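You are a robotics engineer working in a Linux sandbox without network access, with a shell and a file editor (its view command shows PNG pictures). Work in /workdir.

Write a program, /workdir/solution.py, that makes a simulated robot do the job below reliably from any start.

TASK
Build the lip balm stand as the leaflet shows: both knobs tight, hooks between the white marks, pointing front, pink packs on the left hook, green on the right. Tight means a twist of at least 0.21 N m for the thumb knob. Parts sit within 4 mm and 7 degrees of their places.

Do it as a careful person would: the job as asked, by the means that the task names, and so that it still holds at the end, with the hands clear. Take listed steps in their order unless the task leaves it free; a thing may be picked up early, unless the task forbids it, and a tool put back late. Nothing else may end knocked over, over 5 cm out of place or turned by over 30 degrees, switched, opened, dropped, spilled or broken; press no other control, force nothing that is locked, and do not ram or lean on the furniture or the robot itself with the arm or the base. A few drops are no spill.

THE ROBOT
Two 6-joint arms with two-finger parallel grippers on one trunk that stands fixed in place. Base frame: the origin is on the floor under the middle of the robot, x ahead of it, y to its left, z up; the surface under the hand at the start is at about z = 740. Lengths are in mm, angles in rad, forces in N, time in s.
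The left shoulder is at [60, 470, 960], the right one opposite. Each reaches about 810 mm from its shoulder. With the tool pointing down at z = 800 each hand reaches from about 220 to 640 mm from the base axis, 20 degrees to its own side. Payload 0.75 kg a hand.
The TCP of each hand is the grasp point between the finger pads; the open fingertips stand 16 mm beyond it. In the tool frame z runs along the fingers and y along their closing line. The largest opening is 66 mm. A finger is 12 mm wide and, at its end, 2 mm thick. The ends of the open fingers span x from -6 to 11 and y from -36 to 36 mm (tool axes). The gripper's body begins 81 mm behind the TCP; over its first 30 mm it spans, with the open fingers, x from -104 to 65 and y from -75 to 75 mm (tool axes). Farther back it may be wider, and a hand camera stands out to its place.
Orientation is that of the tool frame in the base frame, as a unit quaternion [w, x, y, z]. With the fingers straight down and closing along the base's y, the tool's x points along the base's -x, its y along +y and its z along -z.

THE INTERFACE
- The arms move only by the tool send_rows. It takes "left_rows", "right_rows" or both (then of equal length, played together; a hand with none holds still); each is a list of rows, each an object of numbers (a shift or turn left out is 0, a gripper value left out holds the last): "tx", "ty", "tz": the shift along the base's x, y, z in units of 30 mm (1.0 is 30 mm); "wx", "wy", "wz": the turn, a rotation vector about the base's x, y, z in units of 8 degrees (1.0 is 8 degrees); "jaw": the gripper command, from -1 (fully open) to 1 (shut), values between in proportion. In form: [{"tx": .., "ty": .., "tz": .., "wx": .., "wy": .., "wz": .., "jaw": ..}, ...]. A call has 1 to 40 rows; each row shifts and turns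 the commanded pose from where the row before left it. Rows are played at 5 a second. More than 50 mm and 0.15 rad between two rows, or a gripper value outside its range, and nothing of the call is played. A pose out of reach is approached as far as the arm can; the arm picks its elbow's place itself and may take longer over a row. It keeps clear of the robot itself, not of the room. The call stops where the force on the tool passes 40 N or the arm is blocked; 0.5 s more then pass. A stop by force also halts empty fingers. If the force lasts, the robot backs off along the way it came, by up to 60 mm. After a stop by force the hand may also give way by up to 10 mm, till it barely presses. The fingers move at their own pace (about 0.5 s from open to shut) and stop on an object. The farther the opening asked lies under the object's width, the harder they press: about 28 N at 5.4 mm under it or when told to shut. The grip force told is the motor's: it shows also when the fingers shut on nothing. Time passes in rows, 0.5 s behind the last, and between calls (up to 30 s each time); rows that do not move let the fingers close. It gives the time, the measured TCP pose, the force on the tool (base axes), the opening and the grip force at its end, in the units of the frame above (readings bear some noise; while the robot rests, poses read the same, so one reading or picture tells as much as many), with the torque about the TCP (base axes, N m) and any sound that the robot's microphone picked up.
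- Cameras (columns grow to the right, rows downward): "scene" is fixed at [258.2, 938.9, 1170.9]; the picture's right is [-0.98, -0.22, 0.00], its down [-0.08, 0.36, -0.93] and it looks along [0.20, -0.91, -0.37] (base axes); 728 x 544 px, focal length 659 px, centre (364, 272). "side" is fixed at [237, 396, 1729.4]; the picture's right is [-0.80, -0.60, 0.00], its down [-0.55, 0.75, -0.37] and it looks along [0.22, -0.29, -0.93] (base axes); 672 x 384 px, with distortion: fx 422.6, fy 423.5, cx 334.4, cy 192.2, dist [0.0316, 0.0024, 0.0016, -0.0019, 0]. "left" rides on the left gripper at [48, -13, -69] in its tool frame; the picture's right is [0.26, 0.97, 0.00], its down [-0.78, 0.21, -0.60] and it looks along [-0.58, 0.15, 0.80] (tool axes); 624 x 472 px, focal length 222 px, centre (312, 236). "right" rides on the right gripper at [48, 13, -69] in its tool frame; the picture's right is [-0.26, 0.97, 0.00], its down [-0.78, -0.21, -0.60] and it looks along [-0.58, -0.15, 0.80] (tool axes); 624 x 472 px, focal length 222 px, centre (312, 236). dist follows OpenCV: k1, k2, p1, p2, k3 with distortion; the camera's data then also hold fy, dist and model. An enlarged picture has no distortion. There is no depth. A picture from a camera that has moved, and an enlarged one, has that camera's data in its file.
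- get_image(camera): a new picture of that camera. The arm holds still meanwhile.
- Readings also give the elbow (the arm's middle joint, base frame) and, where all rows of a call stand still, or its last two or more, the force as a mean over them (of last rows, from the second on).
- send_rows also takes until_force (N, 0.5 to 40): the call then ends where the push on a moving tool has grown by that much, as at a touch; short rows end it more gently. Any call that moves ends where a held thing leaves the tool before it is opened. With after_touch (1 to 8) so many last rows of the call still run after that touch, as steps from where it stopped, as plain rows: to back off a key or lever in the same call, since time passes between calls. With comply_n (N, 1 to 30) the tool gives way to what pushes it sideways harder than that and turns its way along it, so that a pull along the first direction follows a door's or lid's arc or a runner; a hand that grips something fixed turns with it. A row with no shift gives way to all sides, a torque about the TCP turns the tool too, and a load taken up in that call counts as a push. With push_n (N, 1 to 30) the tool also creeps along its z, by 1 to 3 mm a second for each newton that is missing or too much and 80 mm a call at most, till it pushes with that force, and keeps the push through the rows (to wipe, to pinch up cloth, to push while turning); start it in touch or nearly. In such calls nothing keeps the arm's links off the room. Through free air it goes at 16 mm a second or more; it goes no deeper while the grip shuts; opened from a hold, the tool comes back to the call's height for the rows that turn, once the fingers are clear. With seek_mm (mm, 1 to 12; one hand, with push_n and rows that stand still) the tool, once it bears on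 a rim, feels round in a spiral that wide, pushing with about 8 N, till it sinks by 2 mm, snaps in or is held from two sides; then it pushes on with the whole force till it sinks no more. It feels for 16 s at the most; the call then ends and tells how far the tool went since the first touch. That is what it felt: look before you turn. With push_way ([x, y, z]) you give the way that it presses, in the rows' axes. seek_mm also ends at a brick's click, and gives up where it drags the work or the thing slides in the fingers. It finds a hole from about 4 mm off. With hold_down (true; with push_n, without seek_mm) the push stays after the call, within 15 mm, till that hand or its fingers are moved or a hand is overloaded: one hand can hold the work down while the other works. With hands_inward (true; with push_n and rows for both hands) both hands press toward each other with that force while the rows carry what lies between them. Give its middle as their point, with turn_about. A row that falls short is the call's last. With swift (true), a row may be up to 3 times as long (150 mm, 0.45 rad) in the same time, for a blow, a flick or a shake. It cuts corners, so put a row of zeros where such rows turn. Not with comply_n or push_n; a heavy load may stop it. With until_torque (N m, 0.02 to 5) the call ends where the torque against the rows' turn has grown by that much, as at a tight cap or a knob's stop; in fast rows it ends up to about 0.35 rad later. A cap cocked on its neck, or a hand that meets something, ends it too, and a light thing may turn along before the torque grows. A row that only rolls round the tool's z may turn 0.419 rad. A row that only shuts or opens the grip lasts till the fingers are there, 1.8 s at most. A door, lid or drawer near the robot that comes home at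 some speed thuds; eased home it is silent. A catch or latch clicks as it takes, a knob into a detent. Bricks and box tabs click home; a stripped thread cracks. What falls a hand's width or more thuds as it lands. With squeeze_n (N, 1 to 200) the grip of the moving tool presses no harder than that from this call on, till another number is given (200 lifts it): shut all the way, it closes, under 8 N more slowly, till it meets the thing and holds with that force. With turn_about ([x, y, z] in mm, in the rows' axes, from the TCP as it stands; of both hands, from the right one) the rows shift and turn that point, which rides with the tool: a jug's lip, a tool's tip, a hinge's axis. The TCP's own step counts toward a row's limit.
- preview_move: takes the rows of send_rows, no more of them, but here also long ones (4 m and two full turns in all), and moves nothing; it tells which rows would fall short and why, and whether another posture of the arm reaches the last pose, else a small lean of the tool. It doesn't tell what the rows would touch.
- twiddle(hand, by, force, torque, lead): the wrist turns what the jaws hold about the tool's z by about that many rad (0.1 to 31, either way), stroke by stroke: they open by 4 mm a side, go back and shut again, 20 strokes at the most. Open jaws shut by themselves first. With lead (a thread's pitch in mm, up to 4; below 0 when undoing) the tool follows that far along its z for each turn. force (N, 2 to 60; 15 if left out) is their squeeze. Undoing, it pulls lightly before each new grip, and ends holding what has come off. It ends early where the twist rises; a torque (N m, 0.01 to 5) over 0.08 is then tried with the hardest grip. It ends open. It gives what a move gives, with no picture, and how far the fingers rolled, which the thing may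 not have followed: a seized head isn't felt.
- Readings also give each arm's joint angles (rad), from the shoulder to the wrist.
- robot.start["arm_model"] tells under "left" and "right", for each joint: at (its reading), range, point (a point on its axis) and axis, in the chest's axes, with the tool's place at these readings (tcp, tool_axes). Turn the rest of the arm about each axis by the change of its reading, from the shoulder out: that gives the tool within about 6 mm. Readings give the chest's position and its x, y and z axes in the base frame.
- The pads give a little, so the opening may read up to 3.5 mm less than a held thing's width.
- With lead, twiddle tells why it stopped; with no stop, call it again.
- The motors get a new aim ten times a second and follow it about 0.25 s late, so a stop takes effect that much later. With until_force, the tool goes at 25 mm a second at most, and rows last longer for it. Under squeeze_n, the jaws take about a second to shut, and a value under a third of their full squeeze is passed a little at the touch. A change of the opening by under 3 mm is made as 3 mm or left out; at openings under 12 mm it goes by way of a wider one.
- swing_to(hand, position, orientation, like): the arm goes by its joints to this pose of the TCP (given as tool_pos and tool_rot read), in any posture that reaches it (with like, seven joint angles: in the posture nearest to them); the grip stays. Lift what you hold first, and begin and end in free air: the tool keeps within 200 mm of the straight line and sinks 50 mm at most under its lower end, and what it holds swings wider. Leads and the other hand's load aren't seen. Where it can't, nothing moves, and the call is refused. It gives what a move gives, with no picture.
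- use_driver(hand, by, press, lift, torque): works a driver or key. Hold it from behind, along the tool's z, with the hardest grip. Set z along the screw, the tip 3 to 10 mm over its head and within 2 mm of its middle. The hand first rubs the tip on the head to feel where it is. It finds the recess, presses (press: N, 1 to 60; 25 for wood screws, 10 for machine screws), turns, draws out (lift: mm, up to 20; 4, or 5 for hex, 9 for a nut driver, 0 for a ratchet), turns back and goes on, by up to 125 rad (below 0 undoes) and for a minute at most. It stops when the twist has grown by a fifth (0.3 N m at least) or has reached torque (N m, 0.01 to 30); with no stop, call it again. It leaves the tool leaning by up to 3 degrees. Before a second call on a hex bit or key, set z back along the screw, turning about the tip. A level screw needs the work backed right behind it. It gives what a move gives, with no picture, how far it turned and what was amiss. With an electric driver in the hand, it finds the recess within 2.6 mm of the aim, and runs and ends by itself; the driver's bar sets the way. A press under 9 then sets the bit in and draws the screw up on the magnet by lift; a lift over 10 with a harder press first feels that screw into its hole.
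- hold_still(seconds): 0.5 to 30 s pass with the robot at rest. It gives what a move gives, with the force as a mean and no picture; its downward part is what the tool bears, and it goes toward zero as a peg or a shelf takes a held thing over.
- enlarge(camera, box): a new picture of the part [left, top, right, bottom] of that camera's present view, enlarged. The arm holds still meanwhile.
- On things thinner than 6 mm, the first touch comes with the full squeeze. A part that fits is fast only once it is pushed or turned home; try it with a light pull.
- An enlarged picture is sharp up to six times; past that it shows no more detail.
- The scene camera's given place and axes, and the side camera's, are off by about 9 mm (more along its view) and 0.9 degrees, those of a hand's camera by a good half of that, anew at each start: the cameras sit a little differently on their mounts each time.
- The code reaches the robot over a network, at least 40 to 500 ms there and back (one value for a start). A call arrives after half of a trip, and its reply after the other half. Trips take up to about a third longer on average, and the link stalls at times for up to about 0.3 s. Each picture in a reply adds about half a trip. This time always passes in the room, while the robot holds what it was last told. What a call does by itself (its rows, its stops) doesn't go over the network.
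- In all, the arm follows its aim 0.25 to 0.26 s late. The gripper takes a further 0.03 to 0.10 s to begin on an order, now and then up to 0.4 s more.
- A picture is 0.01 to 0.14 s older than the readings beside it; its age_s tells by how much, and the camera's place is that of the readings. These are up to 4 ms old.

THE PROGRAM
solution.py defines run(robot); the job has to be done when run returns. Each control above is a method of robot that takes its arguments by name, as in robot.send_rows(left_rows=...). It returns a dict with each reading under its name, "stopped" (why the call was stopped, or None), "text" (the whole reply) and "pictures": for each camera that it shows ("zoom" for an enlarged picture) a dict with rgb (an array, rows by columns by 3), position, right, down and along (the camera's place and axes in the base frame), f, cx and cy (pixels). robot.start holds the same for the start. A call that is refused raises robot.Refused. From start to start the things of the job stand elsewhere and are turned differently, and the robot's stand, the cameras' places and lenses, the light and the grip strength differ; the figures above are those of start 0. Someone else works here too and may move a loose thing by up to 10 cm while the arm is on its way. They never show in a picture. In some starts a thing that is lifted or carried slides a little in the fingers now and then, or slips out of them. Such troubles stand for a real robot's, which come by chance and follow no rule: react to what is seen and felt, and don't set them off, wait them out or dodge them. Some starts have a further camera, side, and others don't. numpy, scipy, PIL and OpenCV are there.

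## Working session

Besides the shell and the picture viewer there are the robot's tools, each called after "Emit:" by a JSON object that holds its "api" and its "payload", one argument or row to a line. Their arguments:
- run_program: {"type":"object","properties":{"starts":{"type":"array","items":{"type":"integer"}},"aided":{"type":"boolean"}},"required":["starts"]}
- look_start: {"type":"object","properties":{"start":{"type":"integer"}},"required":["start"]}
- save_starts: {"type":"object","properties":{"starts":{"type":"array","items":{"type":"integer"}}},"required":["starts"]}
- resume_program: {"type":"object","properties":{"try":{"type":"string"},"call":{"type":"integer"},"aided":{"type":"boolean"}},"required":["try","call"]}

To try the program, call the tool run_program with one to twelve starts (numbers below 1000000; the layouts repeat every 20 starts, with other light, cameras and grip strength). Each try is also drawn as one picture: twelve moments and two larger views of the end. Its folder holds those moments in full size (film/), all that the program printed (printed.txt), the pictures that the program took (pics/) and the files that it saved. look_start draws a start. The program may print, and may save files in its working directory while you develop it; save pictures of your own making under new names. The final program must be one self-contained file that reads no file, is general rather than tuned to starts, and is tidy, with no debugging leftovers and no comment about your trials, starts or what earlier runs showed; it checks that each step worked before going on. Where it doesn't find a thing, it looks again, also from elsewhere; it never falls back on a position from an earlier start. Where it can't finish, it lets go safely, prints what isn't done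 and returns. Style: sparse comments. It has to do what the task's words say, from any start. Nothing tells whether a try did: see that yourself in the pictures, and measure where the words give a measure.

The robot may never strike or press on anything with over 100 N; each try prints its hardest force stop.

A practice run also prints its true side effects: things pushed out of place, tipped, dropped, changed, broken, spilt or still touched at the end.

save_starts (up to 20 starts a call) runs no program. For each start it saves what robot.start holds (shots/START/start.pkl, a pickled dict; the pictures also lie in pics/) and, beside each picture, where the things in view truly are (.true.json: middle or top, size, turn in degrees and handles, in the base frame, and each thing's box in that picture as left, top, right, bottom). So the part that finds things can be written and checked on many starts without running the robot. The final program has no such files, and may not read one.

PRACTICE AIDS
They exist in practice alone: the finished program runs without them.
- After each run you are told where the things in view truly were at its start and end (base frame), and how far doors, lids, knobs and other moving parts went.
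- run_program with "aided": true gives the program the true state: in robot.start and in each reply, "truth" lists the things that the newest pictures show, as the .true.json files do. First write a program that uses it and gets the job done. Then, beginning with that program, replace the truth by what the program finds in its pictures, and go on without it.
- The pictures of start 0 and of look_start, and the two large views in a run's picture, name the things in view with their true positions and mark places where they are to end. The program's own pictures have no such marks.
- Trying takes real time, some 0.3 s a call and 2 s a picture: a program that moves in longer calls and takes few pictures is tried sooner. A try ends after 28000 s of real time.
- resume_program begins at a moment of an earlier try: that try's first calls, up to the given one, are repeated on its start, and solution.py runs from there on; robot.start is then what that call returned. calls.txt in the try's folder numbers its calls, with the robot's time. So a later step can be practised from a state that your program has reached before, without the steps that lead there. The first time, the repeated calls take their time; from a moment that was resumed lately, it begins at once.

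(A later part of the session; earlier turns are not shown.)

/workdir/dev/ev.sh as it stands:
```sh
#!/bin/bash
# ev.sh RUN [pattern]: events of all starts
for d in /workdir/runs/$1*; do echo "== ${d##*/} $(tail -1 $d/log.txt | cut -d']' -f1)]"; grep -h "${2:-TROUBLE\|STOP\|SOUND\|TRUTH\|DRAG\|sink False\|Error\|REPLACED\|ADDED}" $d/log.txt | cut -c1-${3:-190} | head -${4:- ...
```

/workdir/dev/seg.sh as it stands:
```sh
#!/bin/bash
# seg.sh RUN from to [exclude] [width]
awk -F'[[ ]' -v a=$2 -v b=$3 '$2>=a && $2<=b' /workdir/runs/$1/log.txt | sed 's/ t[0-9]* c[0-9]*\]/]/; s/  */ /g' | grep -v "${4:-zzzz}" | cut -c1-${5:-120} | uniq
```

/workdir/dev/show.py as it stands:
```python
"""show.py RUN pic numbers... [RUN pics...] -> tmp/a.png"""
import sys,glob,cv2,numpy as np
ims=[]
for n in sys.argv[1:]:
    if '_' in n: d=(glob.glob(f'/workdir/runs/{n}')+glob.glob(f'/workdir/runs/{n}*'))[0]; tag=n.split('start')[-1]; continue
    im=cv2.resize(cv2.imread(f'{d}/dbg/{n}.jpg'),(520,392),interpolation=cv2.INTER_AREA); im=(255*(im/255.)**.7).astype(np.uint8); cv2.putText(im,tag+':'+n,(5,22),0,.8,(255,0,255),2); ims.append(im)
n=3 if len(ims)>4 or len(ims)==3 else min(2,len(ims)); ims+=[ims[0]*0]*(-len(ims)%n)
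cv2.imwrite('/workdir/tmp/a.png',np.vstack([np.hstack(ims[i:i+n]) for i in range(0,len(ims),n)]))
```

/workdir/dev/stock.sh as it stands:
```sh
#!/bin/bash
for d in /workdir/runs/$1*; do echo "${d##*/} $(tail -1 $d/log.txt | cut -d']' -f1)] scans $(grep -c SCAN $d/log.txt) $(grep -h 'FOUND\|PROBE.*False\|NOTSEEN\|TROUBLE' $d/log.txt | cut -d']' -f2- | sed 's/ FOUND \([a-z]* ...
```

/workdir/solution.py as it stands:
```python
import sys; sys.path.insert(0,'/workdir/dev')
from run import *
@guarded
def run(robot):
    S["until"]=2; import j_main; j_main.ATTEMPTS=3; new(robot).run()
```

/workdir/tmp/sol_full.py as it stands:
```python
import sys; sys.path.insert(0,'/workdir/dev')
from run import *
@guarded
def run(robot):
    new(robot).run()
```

Emit:
{"api": "run_program", "payload": {
  "starts": [2,1,4,10,11,13,19,12],
  "aided": true
}}

```text
start 2: the program ran to its end; ended at 220 s after 142 calls; force stops 0; side effects: none; picture: runs/031_start2/film.png
truly, at the start (base frame, mm): stand foot middle [543.0, 202.0, 764.0], turned -96.0 degrees; square post middle [525.0, 368.0, 748.0], turned -92.0 degrees; square post middle [518.0, 431.0, 748.0], turned -100.0 degrees; cross bar middle [375.0, 187.0, 750.0], turned 62.0 degrees; display hook middle [552.0, -26.0, 787.0], turned -98.0 degrees; lip balm pack middle [355.0, 2.0, 801.0], turned -98.0 degrees; lip balm pack middle [407.0, -90.0, 801.0], turned -98.0 degrees; display hook middle [540.0, -109.0, 787.0], turned -98.0 degrees; lip balm pack middle [343.0, -81.0, 801.0], turned -98.0 degrees; lip balm pack middle [419.0, -7.0, 801.0], turned -98.0 degrees; thumb knob middle [307.0, 337.0, 750.0], turned -135.0 degrees; thumb knob middle [372.0, 366.0, 750.0], turned 81.0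 degrees; parts block middle [470.0, -57.0, 768.0], turned -98.0 degrees; lotion pump middle [398.0, 534.0, 815.0], turned 0.0 degrees; lotion pump middle [473.0, 534.0, 815.0], turned 0.0 degrees; lotion pump middle [548.0, 534.0, 815.0], turned 0.0 degrees
truly, at the end (base frame, mm): stand foot middle [543.0, 202.0, 764.0], turned -96.0 degrees; square post middle [561.0, 101.0, 864.0], turned -96.0 degrees; square post middle [584.0, 296.0, 864.0], turned 174.0 degrees; cross bar middle [375.0, 187.0, 750.0], turned 62.0 degrees; display hook middle [552.0, -26.0, 787.0], turned -98.0 degrees; lip balm pack middle [355.0, 2.0, 801.0], turned -98.0 degrees; lip balm pack middle [407.0, -90.0, 801.0], turned -98.0 degrees; display hook middle [540.0, -109.0, 787.0], turned -98.0 degrees; lip balm pack middle [343.0, -81.0, 801.0], turned -98.0 degrees; lip balm pack middle [419.0, -7.0, 801.0], turned -98.0 degrees; thumb knob middle [307.0, 337.0, 750.0], turned -135.0 degrees; thumb knob middle [372.0, 366.0, 750.0], turned 81.0 degrees; stand leaflet middle [755.0, 261.0, 873.0], turned -89.0 degrees; lotion pump middle [548.0, 534.0, 815.0], turned 0.0 degrees; lotion pump middle [473.0, 534.0, 815.0], turned 0.0 degrees; parts block middle [470.0, -57.0, 768.0], turned -98.0 degrees

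start 1: the program ran to its end; ended at 243 s after 151 calls; force stops 0; side effects: none; picture: runs/031_start1/film.png
truly, at the start (base frame, mm): stand foot middle [520.0, 158.0, 764.0], turned 9.0 degrees; square post middle [517.0, 313.0, 748.0], turned -86.0 degrees; square post middle [512.0, 410.0, 748.0], turned -80.0 degrees; cross bar middle [357.0, 138.0, 750.0], turned -89.0 degrees; display hook middle [528.0, -57.0, 787.0], turned -71.0 degrees; lip balm pack middle [340.0, -123.0, 801.0], turned -71.0 degrees; lip balm pack middle [430.0, -181.0, 801.0], turned -71.0 degrees; display hook middle [556.0, -137.0, 787.0], turned -71.0 degrees; lip balm pack middle [368.0, -203.0, 801.0], turned -71.0 degrees; lip balm pack middle [402.0, -102.0, 801.0], turned -71.0 degrees; thumb knob middle [332.0, 334.0, 750.0], turned 84.0 degrees; thumb knob middle [322.0, 393.0, 750.0], turned 113.0 degrees; parts block middle [469.0, -123.0, 768.0], turned -71.0 degrees; lotion pump middle [398.0, 484.0, 815.0], turned 0.0 degrees; lotion pump middle [473.0, 484.0, 815.0], turned 0.0 degrees; lotion pump middle [548.0, 484.0, 815.0], turned 0.0 degrees
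truly, at the end (base frame, mm): stand foot middle [520.0, 158.0, 764.0], turned 9.0 degrees; square post middle [419.0, 172.0, 864.0], turned -80.0 degrees; square post middle [613.0, 203.0, 864.0], turned -81.0 degrees; cross bar middle [357.0, 138.0, 750.0], turned -89.0 degrees; display hook middle [528.0, -57.0, 787.0], turned -71.0 degrees; lip balm pack middle [340.0, -123.0, 801.0], turned -71.0 degrees; lip balm pack middle [430.0, -181.0, 801.0], turned -71.0 degrees; display hook middle [556.0, -137.0, 787.0], turned -71.0 degrees; lip balm pack middle [368.0, -203.0, 801.0], turned -71.0 degrees; lip balm pack middle [402.0, -102.0, 801.0], turned -71.0 degrees; thumb knob middle [332.0, 334.0, 750.0], turned 84.0 degrees; thumb knob middle [322.0, 393.0, 750.0], turned 113.0 degrees; parts block middle [469.0, -123.0, 768.0], turned -71.0 degrees; lotion pump middle [398.0, 484.0, 815.0], turned 0.0 degrees; lotion pump middle [473.0, 484.0, 815.0], turned 0.0 degrees; pump rack middle [473.0, 490.0, 785.0], turned -90.0 degrees
Trying again: the post had to be drawn into the open first

start 4: the program ran to its end; ended at 277 s after 183 calls; force stops 0; side effects: none; picture: runs/031_start4/film.png
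truly, at the start (base frame, mm): stand foot middle [510.0, 170.0, 764.0], turned 95.0 degrees; square post middle [520.0, 315.0, 748.0], turned -90.0 degrees; square post middle [491.0, 412.0, 748.0], turned -88.0 degrees; cross bar middle [323.0, 33.0, 750.0], turned -100.0 degrees; display hook middle [634.0, -105.0, 787.0], turned -112.0 degrees; lip balm pack middle [449.0, -32.0, 801.0], turned -112.0 degrees; lip balm pack middle [478.0, -134.0, 801.0], turned -112.0 degrees; display hook middle [603.0, -183.0, 787.0], turned -112.0 degrees; lip balm pack middle [418.0, -110.0, 801.0], turned -112.0 degrees; lip balm pack middle [510.0, -56.0, 801.0], turned -112.0 degrees; thumb knob middle [315.0, 268.0, 750.0], turned 70.0 degrees; thumb knob middle [325.0, 346.0, 750.0], turned 85.0 degrees; parts block middle [547.0, -116.0, 768.0], turned -112.0 degrees
truly, at the end (base frame, mm): stand foot middle [510.0, 170.0, 764.0], turned 95.0 degrees; square post middle [488.0, 70.0, 864.0], turned -175.0 degrees; square post middle [473.0, 265.0, 864.0], turned -85.0 degrees; cross bar middle [323.0, 33.0, 750.0], turned -100.0 degrees; display hook middle [634.0, -105.0, 787.0], turned -112.0 degrees; lip balm pack middle [449.0, -32.0, 801.0], turned -112.0 degrees; lip balm pack middle [478.0, -134.0, 801.0], turned -112.0 degrees; display hook middle [603.0, -183.0, 787.0], turned -112.0 degrees; lip balm pack middle [418.0, -110.0, 801.0], turned -112.0 degrees; lip balm pack middle [510.0, -56.0, 801.0], turned -112.0 degrees; thumb knob middle [315.0, 268.0, 750.0], turned 70.0 degrees; thumb knob middle [325.0, 346.0, 750.0], turned 85.0 degrees; lotion pump middle [398.0, 484.0, 815.0], turned 0.0 degrees; lotion pump middle [473.0, 484.0, 815.0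], turned 0.0 degrees; pump rack middle [473.0, 490.0, 785.0], turned -90.0 degrees; lotion pump middle [548.0, 484.0, 815.0], turned 0.0 degrees
Trying again: the post had to be drawn into the open first

start 10: the program ran to its end; ended at 294 s after 162 calls; force stops 0; side effects: none; picture: runs/031_start10/film.png
truly, at the start (base frame, mm): stand foot middle [578.0, 20.0, 764.0], turned 91.0 degrees; square post middle [569.0, 176.0, 748.0], turned -88.0 degrees; square post middle [570.0, 265.0, 748.0], turned -81.0 degrees; cross bar middle [405.0, 23.0, 750.0], turned -70.0 degrees; display hook middle [694.0, -224.0, 787.0], turned -94.0 degrees; lip balm pack middle [496.0, -211.0, 801.0], turned -94.0 degrees; lip balm pack middle [555.0, -299.0, 801.0], turned -94.0 degrees; display hook middle [689.0, -307.0, 787.0], turned -94.0 degrees; lip balm pack middle [490.0, -294.0, 801.0], turned -94.0 degrees; lip balm pack middle [561.0, -215.0, 801.0], turned -94.0 degrees; thumb knob middle [377.0, 161.0, 750.0], turned 92.0 degrees; thumb knob middle [419.0, 258.0, 750.0], turned 62.0 degrees; lotion pump middle [448.0, 334.0, 815.0], turned 0.0 degrees; parts block middle [615.0, -261.0, 768.0], turned -94.0 degrees; lotion pump middle [523.0, 334.0, 815.0], turned 0.0 degrees
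truly, at the end (base frame, mm): stand foot middle [578.0, 20.0, 764.0], turned 91.0 degrees; square post middle [547.0, 117.0, 864.0], turned -89.0 degrees; square post middle [550.0, -79.0, 864.0], turned 91.0 degrees; cross bar middle [405.0, 23.0, 750.0], turned -70.0 degrees; display hook middle [694.0, -224.0, 787.0], turned -94.0 degrees; lip balm pack middle [496.0, -211.0, 801.0], turned -94.0 degrees; lip balm pack middle [555.0, -299.0, 801.0], turned -94.0 degrees; display hook middle [689.0, -307.0, 787.0], turned -94.0 degrees; lip balm pack middle [490.0, -294.0, 801.0], turned -94.0 degrees; lip balm pack middle [561.0, -215.0, 801.0], turned -94.0 degrees; thumb knob middle [377.0, 161.0, 750.0], turned 92.0 degrees; thumb knob middle [419.0, 258.0, 750.0], turned 62.0 degrees; parts block middle [615.0, -261.0, 768.0], turned -94.0 degrees; lotion pump middle [523.0, 334.0, 815.0], turned 0.0 degrees; lotion pump middle [448.0, 334.0, 815.0], turned 0.0 degrees; lotion pump middle [598.0, 334.0, 815.0], turned 0.0 degrees

start 11: the program ran to its end; ended at 224 s after 144 calls; force stops 0; side effects: none; picture: runs/031_start11/film.png
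truly, at the start (base frame, mm): stand foot middle [569.0, 193.0, 764.0], turned -19.0 degrees; square post middle [558.0, 346.0, 748.0], turned -86.0 degrees; square post middle [566.0, 438.0, 748.0], turned -80.0 degrees; cross bar middle [370.0, 190.0, 750.0], turned -88.0 degrees; display hook middle [566.0, 14.0, 787.0], turned -79.0 degrees; lip balm pack middle [370.0, -22.0, 801.0], turned -79.0 degrees; lip balm pack middle [449.0, -93.0, 801.0], turned -79.0 degrees; display hook middle [581.0, -68.0, 787.0], turned -79.0 degrees; lip balm pack middle [386.0, -105.0, 801.0], turned -79.0 degrees; lip balm pack middle [434.0, -10.0, 801.0], turned -79.0 degrees; thumb knob middle [408.0, 335.0, 750.0], turned 95.0 degrees; thumb knob middle [399.0, 388.0, 750.0], turned 91.0 degrees; parts block middle [498.0, -41.0, 768.0], turned -79.0 degrees; lotion pump middle [448.0, 534.0, 815.0], turned 0.0 degrees; lotion pump middle [523.0, 534.0, 815.0], turned 0.0 degrees; lotion pump middle [598.0, 534.0, 815.0], turned 0.0 degrees
truly, at the end (base frame, mm): stand foot middle [569.0, 193.0, 764.0], turned -19.0 degrees; square post middle [671.0, 190.0, 864.0], turned -109.0 degrees; square post middle [486.0, 253.0, 864.0], turned -109.0 degrees; cross bar middle [370.0, 190.0, 750.0], turned -88.0 degrees; display hook middle [566.0, 14.0, 787.0], turned -79.0 degrees; lip balm pack middle [370.0, -22.0, 801.0], turned -79.0 degrees; lip balm pack middle [449.0, -93.0, 801.0], turned -79.0 degrees; display hook middle [581.0, -68.0, 787.0], turned -79.0 degrees; lip balm pack middle [386.0, -105.0, 801.0], turned -79.0 degrees; lip balm pack middle [434.0, -10.0, 801.0], turned -79.0 degrees; thumb knob middle [408.0, 335.0, 750.0], turned 95.0 degrees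; thumb knob middle [399.0, 388.0, 750.0], turned 91.0 degrees; parts block middle [498.0, -41.0, 768.0], turned -79.0 degrees; lotion pump middle [448.0, 534.0, 815.0], turned 0.0 degrees; lotion pump middle [523.0, 534.0, 815.0], turned 0.0 degrees; pump rack middle [523.0, 540.0, 785.0], turned -90.0 degrees
Trying again: the post isn't where it should be

start 13: the program ran to its end; ended at 217 s after 156 calls; force stops 0; side effects: none; picture: runs/031_start13/film.png
truly, at the start (base frame, mm): stand foot middle [481.0, 138.0, 764.0], turned -90.0 degrees; square post middle [525.0, 284.0, 748.0], turned -88.0 degrees; square post middle [522.0, 413.0, 748.0], turned -101.0 degrees; cross bar middle [329.0, 123.0, 750.0], turned 94.0 degrees; display hook middle [526.0, -94.0, 787.0], turned -104.0 degrees; lip balm pack middle [333.0, -46.0, 801.0], turned -104.0 degrees; lip balm pack middle [376.0, -143.0, 801.0], turned -104.0 degrees; display hook middle [505.0, -175.0, 787.0], turned -104.0 degrees; lip balm pack middle [313.0, -127.0, 801.0], turned -104.0 degrees; lip balm pack middle [396.0, -61.0, 801.0], turned -104.0 degrees; thumb knob middle [371.0, 328.0, 750.0], turned -58.0 degrees; thumb knob middle [322.0, 397.0, 750.0], turned -138.0 degrees; parts block middle [441.0, -116.0, 768.0], turned -104.0 degrees; lotion pump middle [398.0, 484.0, 815.0], turned 0.0 degrees; lotion pump middle [473.0, 484.0, 815.0], turned 0.0 degrees; lotion pump middle [548.0, 484.0, 815.0], turned 0.0 degrees
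truly, at the end (base frame, mm): stand foot middle [481.0, 138.0, 764.0], turned -90.0 degrees; square post middle [511.0, 236.0, 864.0], turned -90.0 degrees; square post middle [511.0, 40.0, 864.0], turned -90.0 degrees; cross bar middle [329.0, 123.0, 750.0], turned 94.0 degrees; display hook middle [526.0, -94.0, 787.0], turned -104.0 degrees; lip balm pack middle [333.0, -46.0, 801.0], turned -104.0 degrees; lip balm pack middle [376.0, -143.0, 801.0], turned -104.0 degrees; display hook middle [505.0, -175.0, 787.0], turned -104.0 degrees; lip balm pack middle [313.0, -127.0, 801.0], turned -104.0 degrees; lip balm pack middle [396.0, -61.0, 801.0], turned -104.0 degrees; thumb knob middle [371.0, 328.0, 750.0], turned -58.0 degrees; thumb knob middle [322.0, 397.0, 750.0], turned -138.0 degrees; parts block middle [441.0, -116.0, 768.0], turned -104.0 degrees; teal t-shirt middle [475.0, -479.0, 763.0], its own corners (two of the hem, then the upper outer ends) [[398.0, -528.0, 742.0], [484.0, -559.0, 755.0], [557.0, -543.0, 751.0], [407.0, -396.0, 741.0]], the middle of its top edge [586.0, -473.0, 754.0], 24% lying open; stand leaflet middle [757.0, 184.0, 873.0], turned -91.0 degrees

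start 19: the program ran to its end; ended at 243 s after 172 calls; force stops 0; side effects: none; picture: runs/031_start19/film.png
truly, at the start (base frame, mm): stand foot middle [479.0, 165.0, 764.0], turned -178.0 degrees; square post middle [485.0, 284.0, 748.0], turned -96.0 degrees; square post middle [481.0, 410.0, 748.0], turned -84.0 degrees; cross bar middle [272.0, 171.0, 750.0], turned -89.0 degrees; display hook middle [521.0, -64.0, 787.0], turned -79.0 degrees; lip balm pack middle [326.0, -102.0, 801.0], turned -79.0 degrees; lip balm pack middle [406.0, -172.0, 801.0], turned -79.0 degrees; display hook middle [537.0, -146.0, 787.0], turned -79.0 degrees; lip balm pack middle [342.0, -185.0, 801.0], turned -79.0 degrees; lip balm pack middle [390.0, -90.0, 801.0], turned -79.0 degrees; thumb knob middle [303.0, 343.0, 750.0], turned 94.0 degrees; thumb knob middle [267.0, 418.0, 750.0], turned -124.0 degrees; lotion pump middle [423.0, 484.0, 815.0], turned 0.0 degrees; lotion pump middle [348.0, 484.0, 815.0], turned 0.0 degrees; lotion pump middle [498.0, 484.0, 815.0], turned 0.0 degrees; stand leaflet middle [713.0, 240.0, 873.0], turned -89.0 degrees
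truly, at the end (base frame, mm): stand foot middle [479.0, 165.0, 764.0], turned -178.0 degrees; square post middle [578.0, 138.0, 864.0], turned -88.0 degrees; square post middle [382.0, 132.0, 864.0], turned -178.0 degrees; cross bar middle [272.0, 171.0, 750.0], turned -89.0 degrees; display hook middle [521.0, -64.0, 787.0], turned -79.0 degrees; lip balm pack middle [326.0, -102.0, 801.0], turned -79.0 degrees; lip balm pack middle [406.0, -172.0, 801.0], turned -79.0 degrees; display hook middle [537.0, -146.0, 787.0], turned -79.0 degrees; lip balm pack middle [342.0, -185.0, 801.0], turned -79.0 degrees; lip balm pack middle [390.0, -90.0, 801.0], turned -79.0 degrees; thumb knob middle [303.0, 343.0, 750.0], turned 94.0 degrees; thumb knob middle [267.0, 418.0, 750.0], turned -124.0 degrees; lotion pump middle [348.0, 484.0, 815.0], turned 0.0 degrees; lotion pump middle [423.0, 484.0, 815.0], turned 0.0 degrees; pump rack middle [423.0, 490.0, 785.0], turned -90.0 degrees; lotion pump middle [498.0, 484.0, 815.0], turned 0.0 degrees
Trying again: the post had to be drawn into the open first

start 12: the program ran to its end; ended at 218 s after 158 calls; force stops 0; side effects: none; picture: runs/031_start12/film.png
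truly, at the start (base frame, mm): stand foot middle [489.0, -2.0, 764.0], turned -97.0 degrees; square post middle [544.0, 166.0, 748.0], turned -98.0 degrees; square post middle [495.0, 253.0, 748.0], turned -93.0 degrees; cross bar middle [372.0, 13.0, 750.0], turned -90.0 degrees; display hook middle [532.0, -207.0, 787.0], turned -85.0 degrees; lip balm pack middle [334.0, -224.0, 801.0], turned -85.0 degrees; lip balm pack middle [406.0, -302.0, 801.0], turned -85.0 degrees; display hook middle [539.0, -291.0, 787.0], turned -85.0 degrees; lip balm pack middle [341.0, -308.0, 801.0], turned -85.0 degrees; lip balm pack middle [398.0, -219.0, 801.0], turned -85.0 degrees; thumb knob middle [308.0, 173.0, 750.0], turned 162.0 degrees; thumb knob middle [335.0, 277.0, 750.0], turned -90.0 degrees; parts block middle [459.0, -256.0, 768.0], turned -85.0 degrees; lotion pump middle [398.0, 334.0, 815.0], turned 0.0 degrees; lotion pump middle [473.0, 334.0, 815.0], turned 0.0 degrees; lotion pump middle [548.0, 334.0, 815.0], turned 0.0 degrees
truly, at the end (base frame, mm): stand foot middle [489.0, -2.0, 764.0], turned -97.0 degrees; square post middle [507.0, -103.0, 864.0], turned 83.0 degrees; square post middle [531.0, 92.0, 864.0], turned -97.0 degrees; cross bar middle [372.0, 13.0, 750.0], turned -90.0 degrees; display hook middle [532.0, -207.0, 787.0], turned -85.0 degrees; lip balm pack middle [334.0, -224.0, 801.0], turned -85.0 degrees; lip balm pack middle [406.0, -302.0, 801.0], turned -85.0 degrees; display hook middle [539.0, -291.0, 787.0], turned -85.0 degrees; lip balm pack middle [341.0, -308.0, 801.0], turned -85.0 degrees; lip balm pack middle [398.0, -219.0, 801.0], turned -85.0 degrees; thumb knob middle [308.0, 173.0, 750.0], turned 162.0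 degrees; thumb knob middle [335.0, 277.0, 750.0], turned -90.0 degrees; parts block middle [459.0, -256.0, 768.0], turned -85.0 degrees; lotion pump middle [398.0, 334.0, 815.0], turned 0.0 degrees; lotion pump middle [473.0, 334.0, 815.0], turned 0.0 degrees; lotion pump middle [548.0, 334.0, 815.0], turned 0.0 degrees
```

```bash
cd /workdir; dev/stock.sh 031 | cut -c1-250; dev/ev.sh 031 "TROUBLE\|STOP\|SOUND\|sink False\|DRAWN\|INHAND" 150; grep -n "TROUBLE" runs/031_start11/log.txt | head -2
```

```text
031_start1 [151 t242 c37] scans 14 block[-12 17 -0 ] bar[-28 8 0 ] foot[-6 6 -0 ] knob[-9 6 0] knob[-6 3 0] rackNone post[-5 -0 -0 ] post[-4 0 -0 ]  TROUBLE the post had to be drawn into the open first | grasp < fetch < mount < advance 
031_start10 [162 t293 c31] scans 12 bar[-10 7 -0 ] foot[-6 -13 -0 ] knob[1 -4 0] knob[-2 -3 0] blockNone rackNone post[0 -4 -0 ] post[1 -4 -0] 
031_start11 [144 t223 c38] scans 15 block[-6 10 -0] bar[-14 5 -0 ] knob[-0 8 0] foot[-1 5 0] knob[-2 5 0] rack[-5 5 21] post[-4 5 -0 ] post[-2 5 0]  NOTSEEN post pic 62  NOTSEEN post pic 63  NOTSEEN post pic 64  TROUBLE the post isn't where it should
031_start12 [158 t218 c37] scans 14 bar[-2 -3 0 ] foot[12 -2 0] block[6 -3 -0] knob[6 6 0] knob[4 6 0] rackNone post[4 7 -0] post[5 6 -0] 
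031_start13 [156 t217 c40] scans 15 block[-0 -9 0 ] bar[12 -4 0 ] foot[2 1 0 ] knob[1 2 0] knob[0 2 0] rackNone  NOTSEEN block pic 51 post[0 0 -0] post[1 2 -0 ] 
031_start19 [172 t243 c38] scans 14 block[-4 0 -0] foot[0 3 -0 ] knob[-1 6 0] knob[-2 6 0] bar[0 5 0] rackNone  NOTSEEN pink pic 53 post[1 3 0 ] post[1 3 -0 ]  TROUBLE the post had to be drawn into the open first | grasp < fetch < mount < advance 
031_start2 [142 t219 c34] scans 15 block[-4 11 -0] knob[-7 4 0] knob[-6 7 0] bar[-5 3 0 ] foot[-4 2 0 ] rackNone post[-4 3 0 ] post[-4 3 -0 ] 
031_start4 [183 t276 c37] scans 16 block[9 -1 -0] bar[4 3 -0 ] foot[2 8 0 ] knob[-2 5 0] knob[-3 5 0] rackNone post[-6 5 -0 ] post[-7 4 0 ]  TROUBLE the post had to be drawn into the open first | grasp < fetch < mount < advance 
== 031_start1 [151 t242 c37]
[93 t135 c28] DRAWN [405. 358. 748.]
[93 t135 c28] TROUBLE the post had to be drawn into the open first | grasp < fetch < mount < advance
== 031_start10 [162 t293 c31]
== 031_start11 [144 t223 c38]
[108 t168 c34] TROUBLE the post isn't where it should be | survey < grasp < fetch < mount < advance
== 031_start12 [158 t218 c37]
== 031_start13 [156 t217 c40]
== 031_start19 [172 t243 c38]
[143 t197 c34] DRAWN [372. 391. 748.]
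[143 t197 c34] TROUBLE the post had to be drawn into the open first | grasp < fetch < mount < advance
== 031_start2 [142 t219 c34]
== 031_start4 [183 t276 c37]
[128 t200 c34] DRAWN [375. 368. 748.]
[128 t200 c34] TROUBLE the post had to be drawn into the open first | grasp < fetch < mount < advance
[162 t255 c36]  sink False [0.9 1.1 34.2 | 0.3 -0.3 -0.3]
293:[108 t168 c34] TROUBLE the post isn't where it should be | survey < grasp < fetch < mount < advance
```

```bash
cd /workdir; dev/seg.sh 031_start11 94 113 "settle" 130 | head -40; python3 dev/show.py 031_start11 61 62 63 64; grep SCAN runs/031_start12/log.txt | cut -c1-110
```

```text
[95] pic58 right x5.6 foot q0.84 n225 z2.3 d[-0.4 -0.0 -0.1 | 0.0 -0.0 0.0]
[95] pic58 right x5.6 post q0.82 n217 z1.0 d[-0.3 -0.2 -0.0 | 0.0 0.0 -0.1]
[95] survey post sigma [0.2 0.3 0.3 | 0.2 0.1 0.4] abs[-1.9 5.8 0.2] rel[ 0.8 1. -0.1]
[98] sink True [0.4 0.2 -0.2 | -0.0 0.1 -0.2]
[99] pic59 right x2.5 foot q0.80 n104 z0.6 d[0.1 0.1 -0.0 | 0.0 0.0 0.1]
[99] pic59 right x2.5 post q0.77 n246 z0.5 d[-0.2 0.4 -0.3 | 0.3 0.2 -0.1]
[99] pic59 right x2.5 post q0.78 n247 z0.5 d[-0.2 0.5 -0.5 | 0.5 0.1 0.1]
[99] survey post sigma [0.4 0.5 0.4 | 0.2 0.2 0.5] abs[-2.1 6.7 0.4] rel[0.6 1.9 0.1]
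[99] inserted post [0.7 0.2 0.0 | -0.1 -0.2 -0.2]
[100] grip left 26.4 -> 26.5
[102] pic60 left x1.3 foot q0.67 n66 z0.9 d[0.3 0.1 0.3 | -0.1 0.2 0.1]
[102] pic60 left x1.3 post q0.77 n238 z0.8 d[-0.3 0.1 0.9 | 0.5 -0.0 0.2]
[103] pic61 right x2.3 foot q0.86 n112 z1.0 d[0.0 0.2 0.0 | 0.0 0.0 0.0]
[103] pic61 right x2.3 post q0.80 n266 z2.2 d[-0.6 0.9 0.0 | 0.5 0.4 -0.2]
[103] survey post sigma [0.2 0.2 0.3 | 0.2 0.1 0.7] abs[-2.9 5.4 0.9] rel[0.1 0.6 0.6]
[103] MISFIT right post [0.0 0.1 0.5 | 0.2 -0.2 -0.2]
[103] CHECKPOINT 1 call 103
[103] PLACE left post 4.9
[103] plan post 4.9 left at[ 0. 3. 100.] z[ 0.2 -0.9 -0.3] y[-1. -0.2 0. ]
[105] travel left [565. 430. 806.] err [1.6 0.5 1.9 | 0.2 -0.3 0.1]
[106] pic62 left x1.6 post q0.04 n270 z0.9 d[1.1 0.4 -0.0 | 0.1 -0.2 0.2]
[106] pic62 left x1.6 post q0.03 n189 z1.9 d[-20.9 -10.2 -1.4 | 0.6 -1.4 1.3]
[106] pic62 left x1.6 post q0.18 n156 z1.4 d[-6.5 0.3 3.3 | 5.6 -13.1 12.2]
[106] NOTSEEN post pic 62
[107] pic63 scene x5.2 post q0.11 n297 z0.3 d[0.2 -0.0 0.1 | 0.0 0.2 0.0]
[107] pic63 scene x5.2 post q0.27 n298 z2.1 d[-18.6 -2.6 9.5 | -0.0 9.4 2.5]
[107] pic63 scene x5.2 post q0.34 n299 z2.9 d[-42.9 -1.5 5.5 | -0.1 8.5 2.4]
[107] NOTSEEN post pic 63
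[108] pic64 right x3.7 post q0.01 n187 z0.1 d[0.1 0.0 -0.0 | 0.0 0.0 0.1]
[108] pic64 right x3.7 post q0.24 n196 z3.3 d[-32.9 0.7 17.4 | 4.6 1.6 8.5]
[108] pic64 right x3.7 post q0.29 n145 z3.7 d[-45.6 24.7 19.5 | -2.3 -0.9 -4.4]
[108] NOTSEEN post pic 64
[108] TROUBLE the post isn't where it should be | survey < grasp < fetch < mount < advance
[108] SCAN [562. 443. 740.] ['post']
[109] travel left [ 573. 394. 1012.] err [-0.0 -0.3 -1.5 | 0.2 0.3 -0.3]
[110] pic65 left x1.4 foot q0.83 n156 z1.1 d[-1.0 0.0 0.7 | -0.0 -0.2 0.1]
[110] pic65 left x1.4 rack q0.61 n214 z1.2 d[0.0 -0.4 -0.0 | -0.0 -0.1 0.1]
[110] rate pic65 post q0.76 [579. 343. 748.] [ 1. 0.1 -0. ] [-0.1 1. 0. ]
[110] veto pic65 post q0.41 [738. 302. 748.]
[110] rate pic65 post q0.63 [557. 341. 748.] [ 1. 0.1 -0. ] [-0.1 1. 0. ]
[8 t8 c1] SCAN [ 450. -130.  740.] ['foot', 'block', 'knob', 'knob', 'bar', 'rack']
[14 t11 c4] SCAN [494.  -5. 740.] ['foot', 'block', 'knob', 'knob', 'rack']
[18 t18 c6] SCAN [ 464. -262.  740.] ['block', 'knob', 'knob', 'rack']
[21 t26 c7] SCAN [ 464. -262.  740.] ['block', 'knob', 'knob', 'rack']
[24 t30 c8] SCAN [ 464. -262.  740.] ['block', 'knob', 'knob', 'rack']
[28 t34 c9] SCAN [ 464. -262.  740.] ['block', 'knob', 'knob', 'rack']
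[32 t39 c10] SCAN [ 450. -130.  740.] ['block', 'knob', 'knob', 'rack']
[35 t43 c12] SCAN [ 360. -200.  740.] ['knob', 'knob', 'rack']
[37 t48 c13] SCAN [ 570. -100.  740.] ['knob', 'knob', 'rack']
[37 t48 c13] SCAN [360.  70. 740.] ['knob', 'knob', 'rack']
[42 t52 c15] SCAN [ 570. -330.  740.] ['knob', 'rack']
[44 t58 c16] SCAN [570. 150. 740.] ['knob', 'rack']
[48 t61 c17] SCAN [478. 347. 740.] ['rack']
[67 t79 c20] SCAN [484. 253. 740.] ['post', 'post']
```

View /workdir/tmp/a.png

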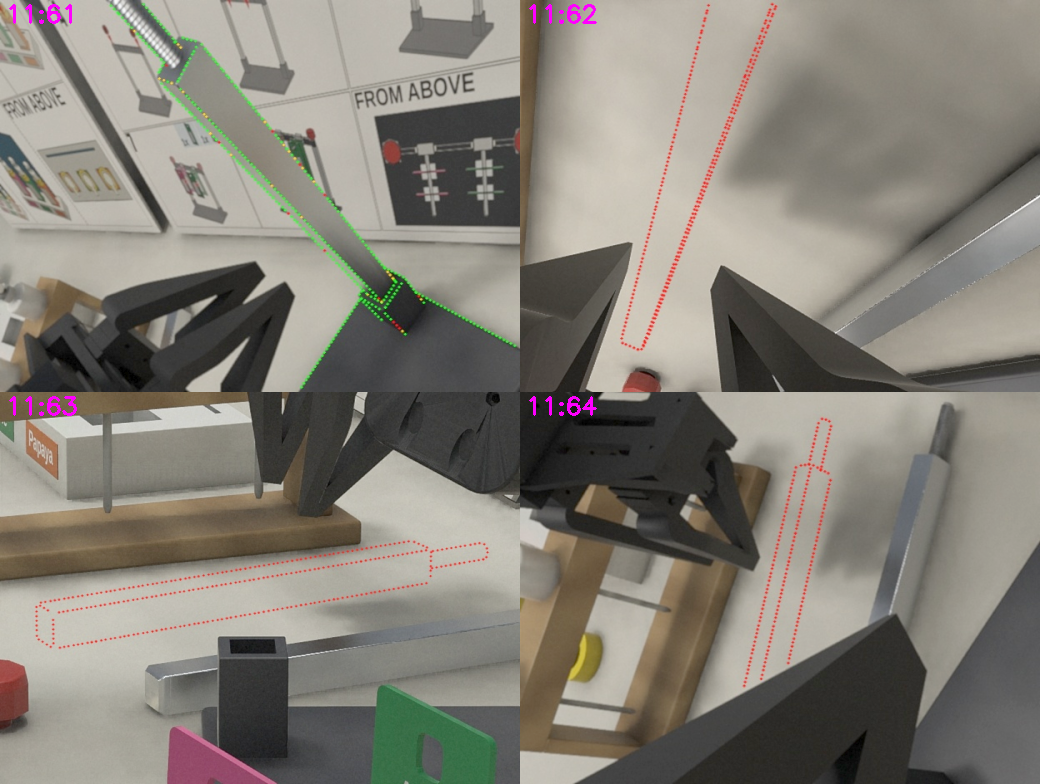

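```bash
cd /workdir; cp tmp/sol_full.py solution.py
```

```text
(no output)
```

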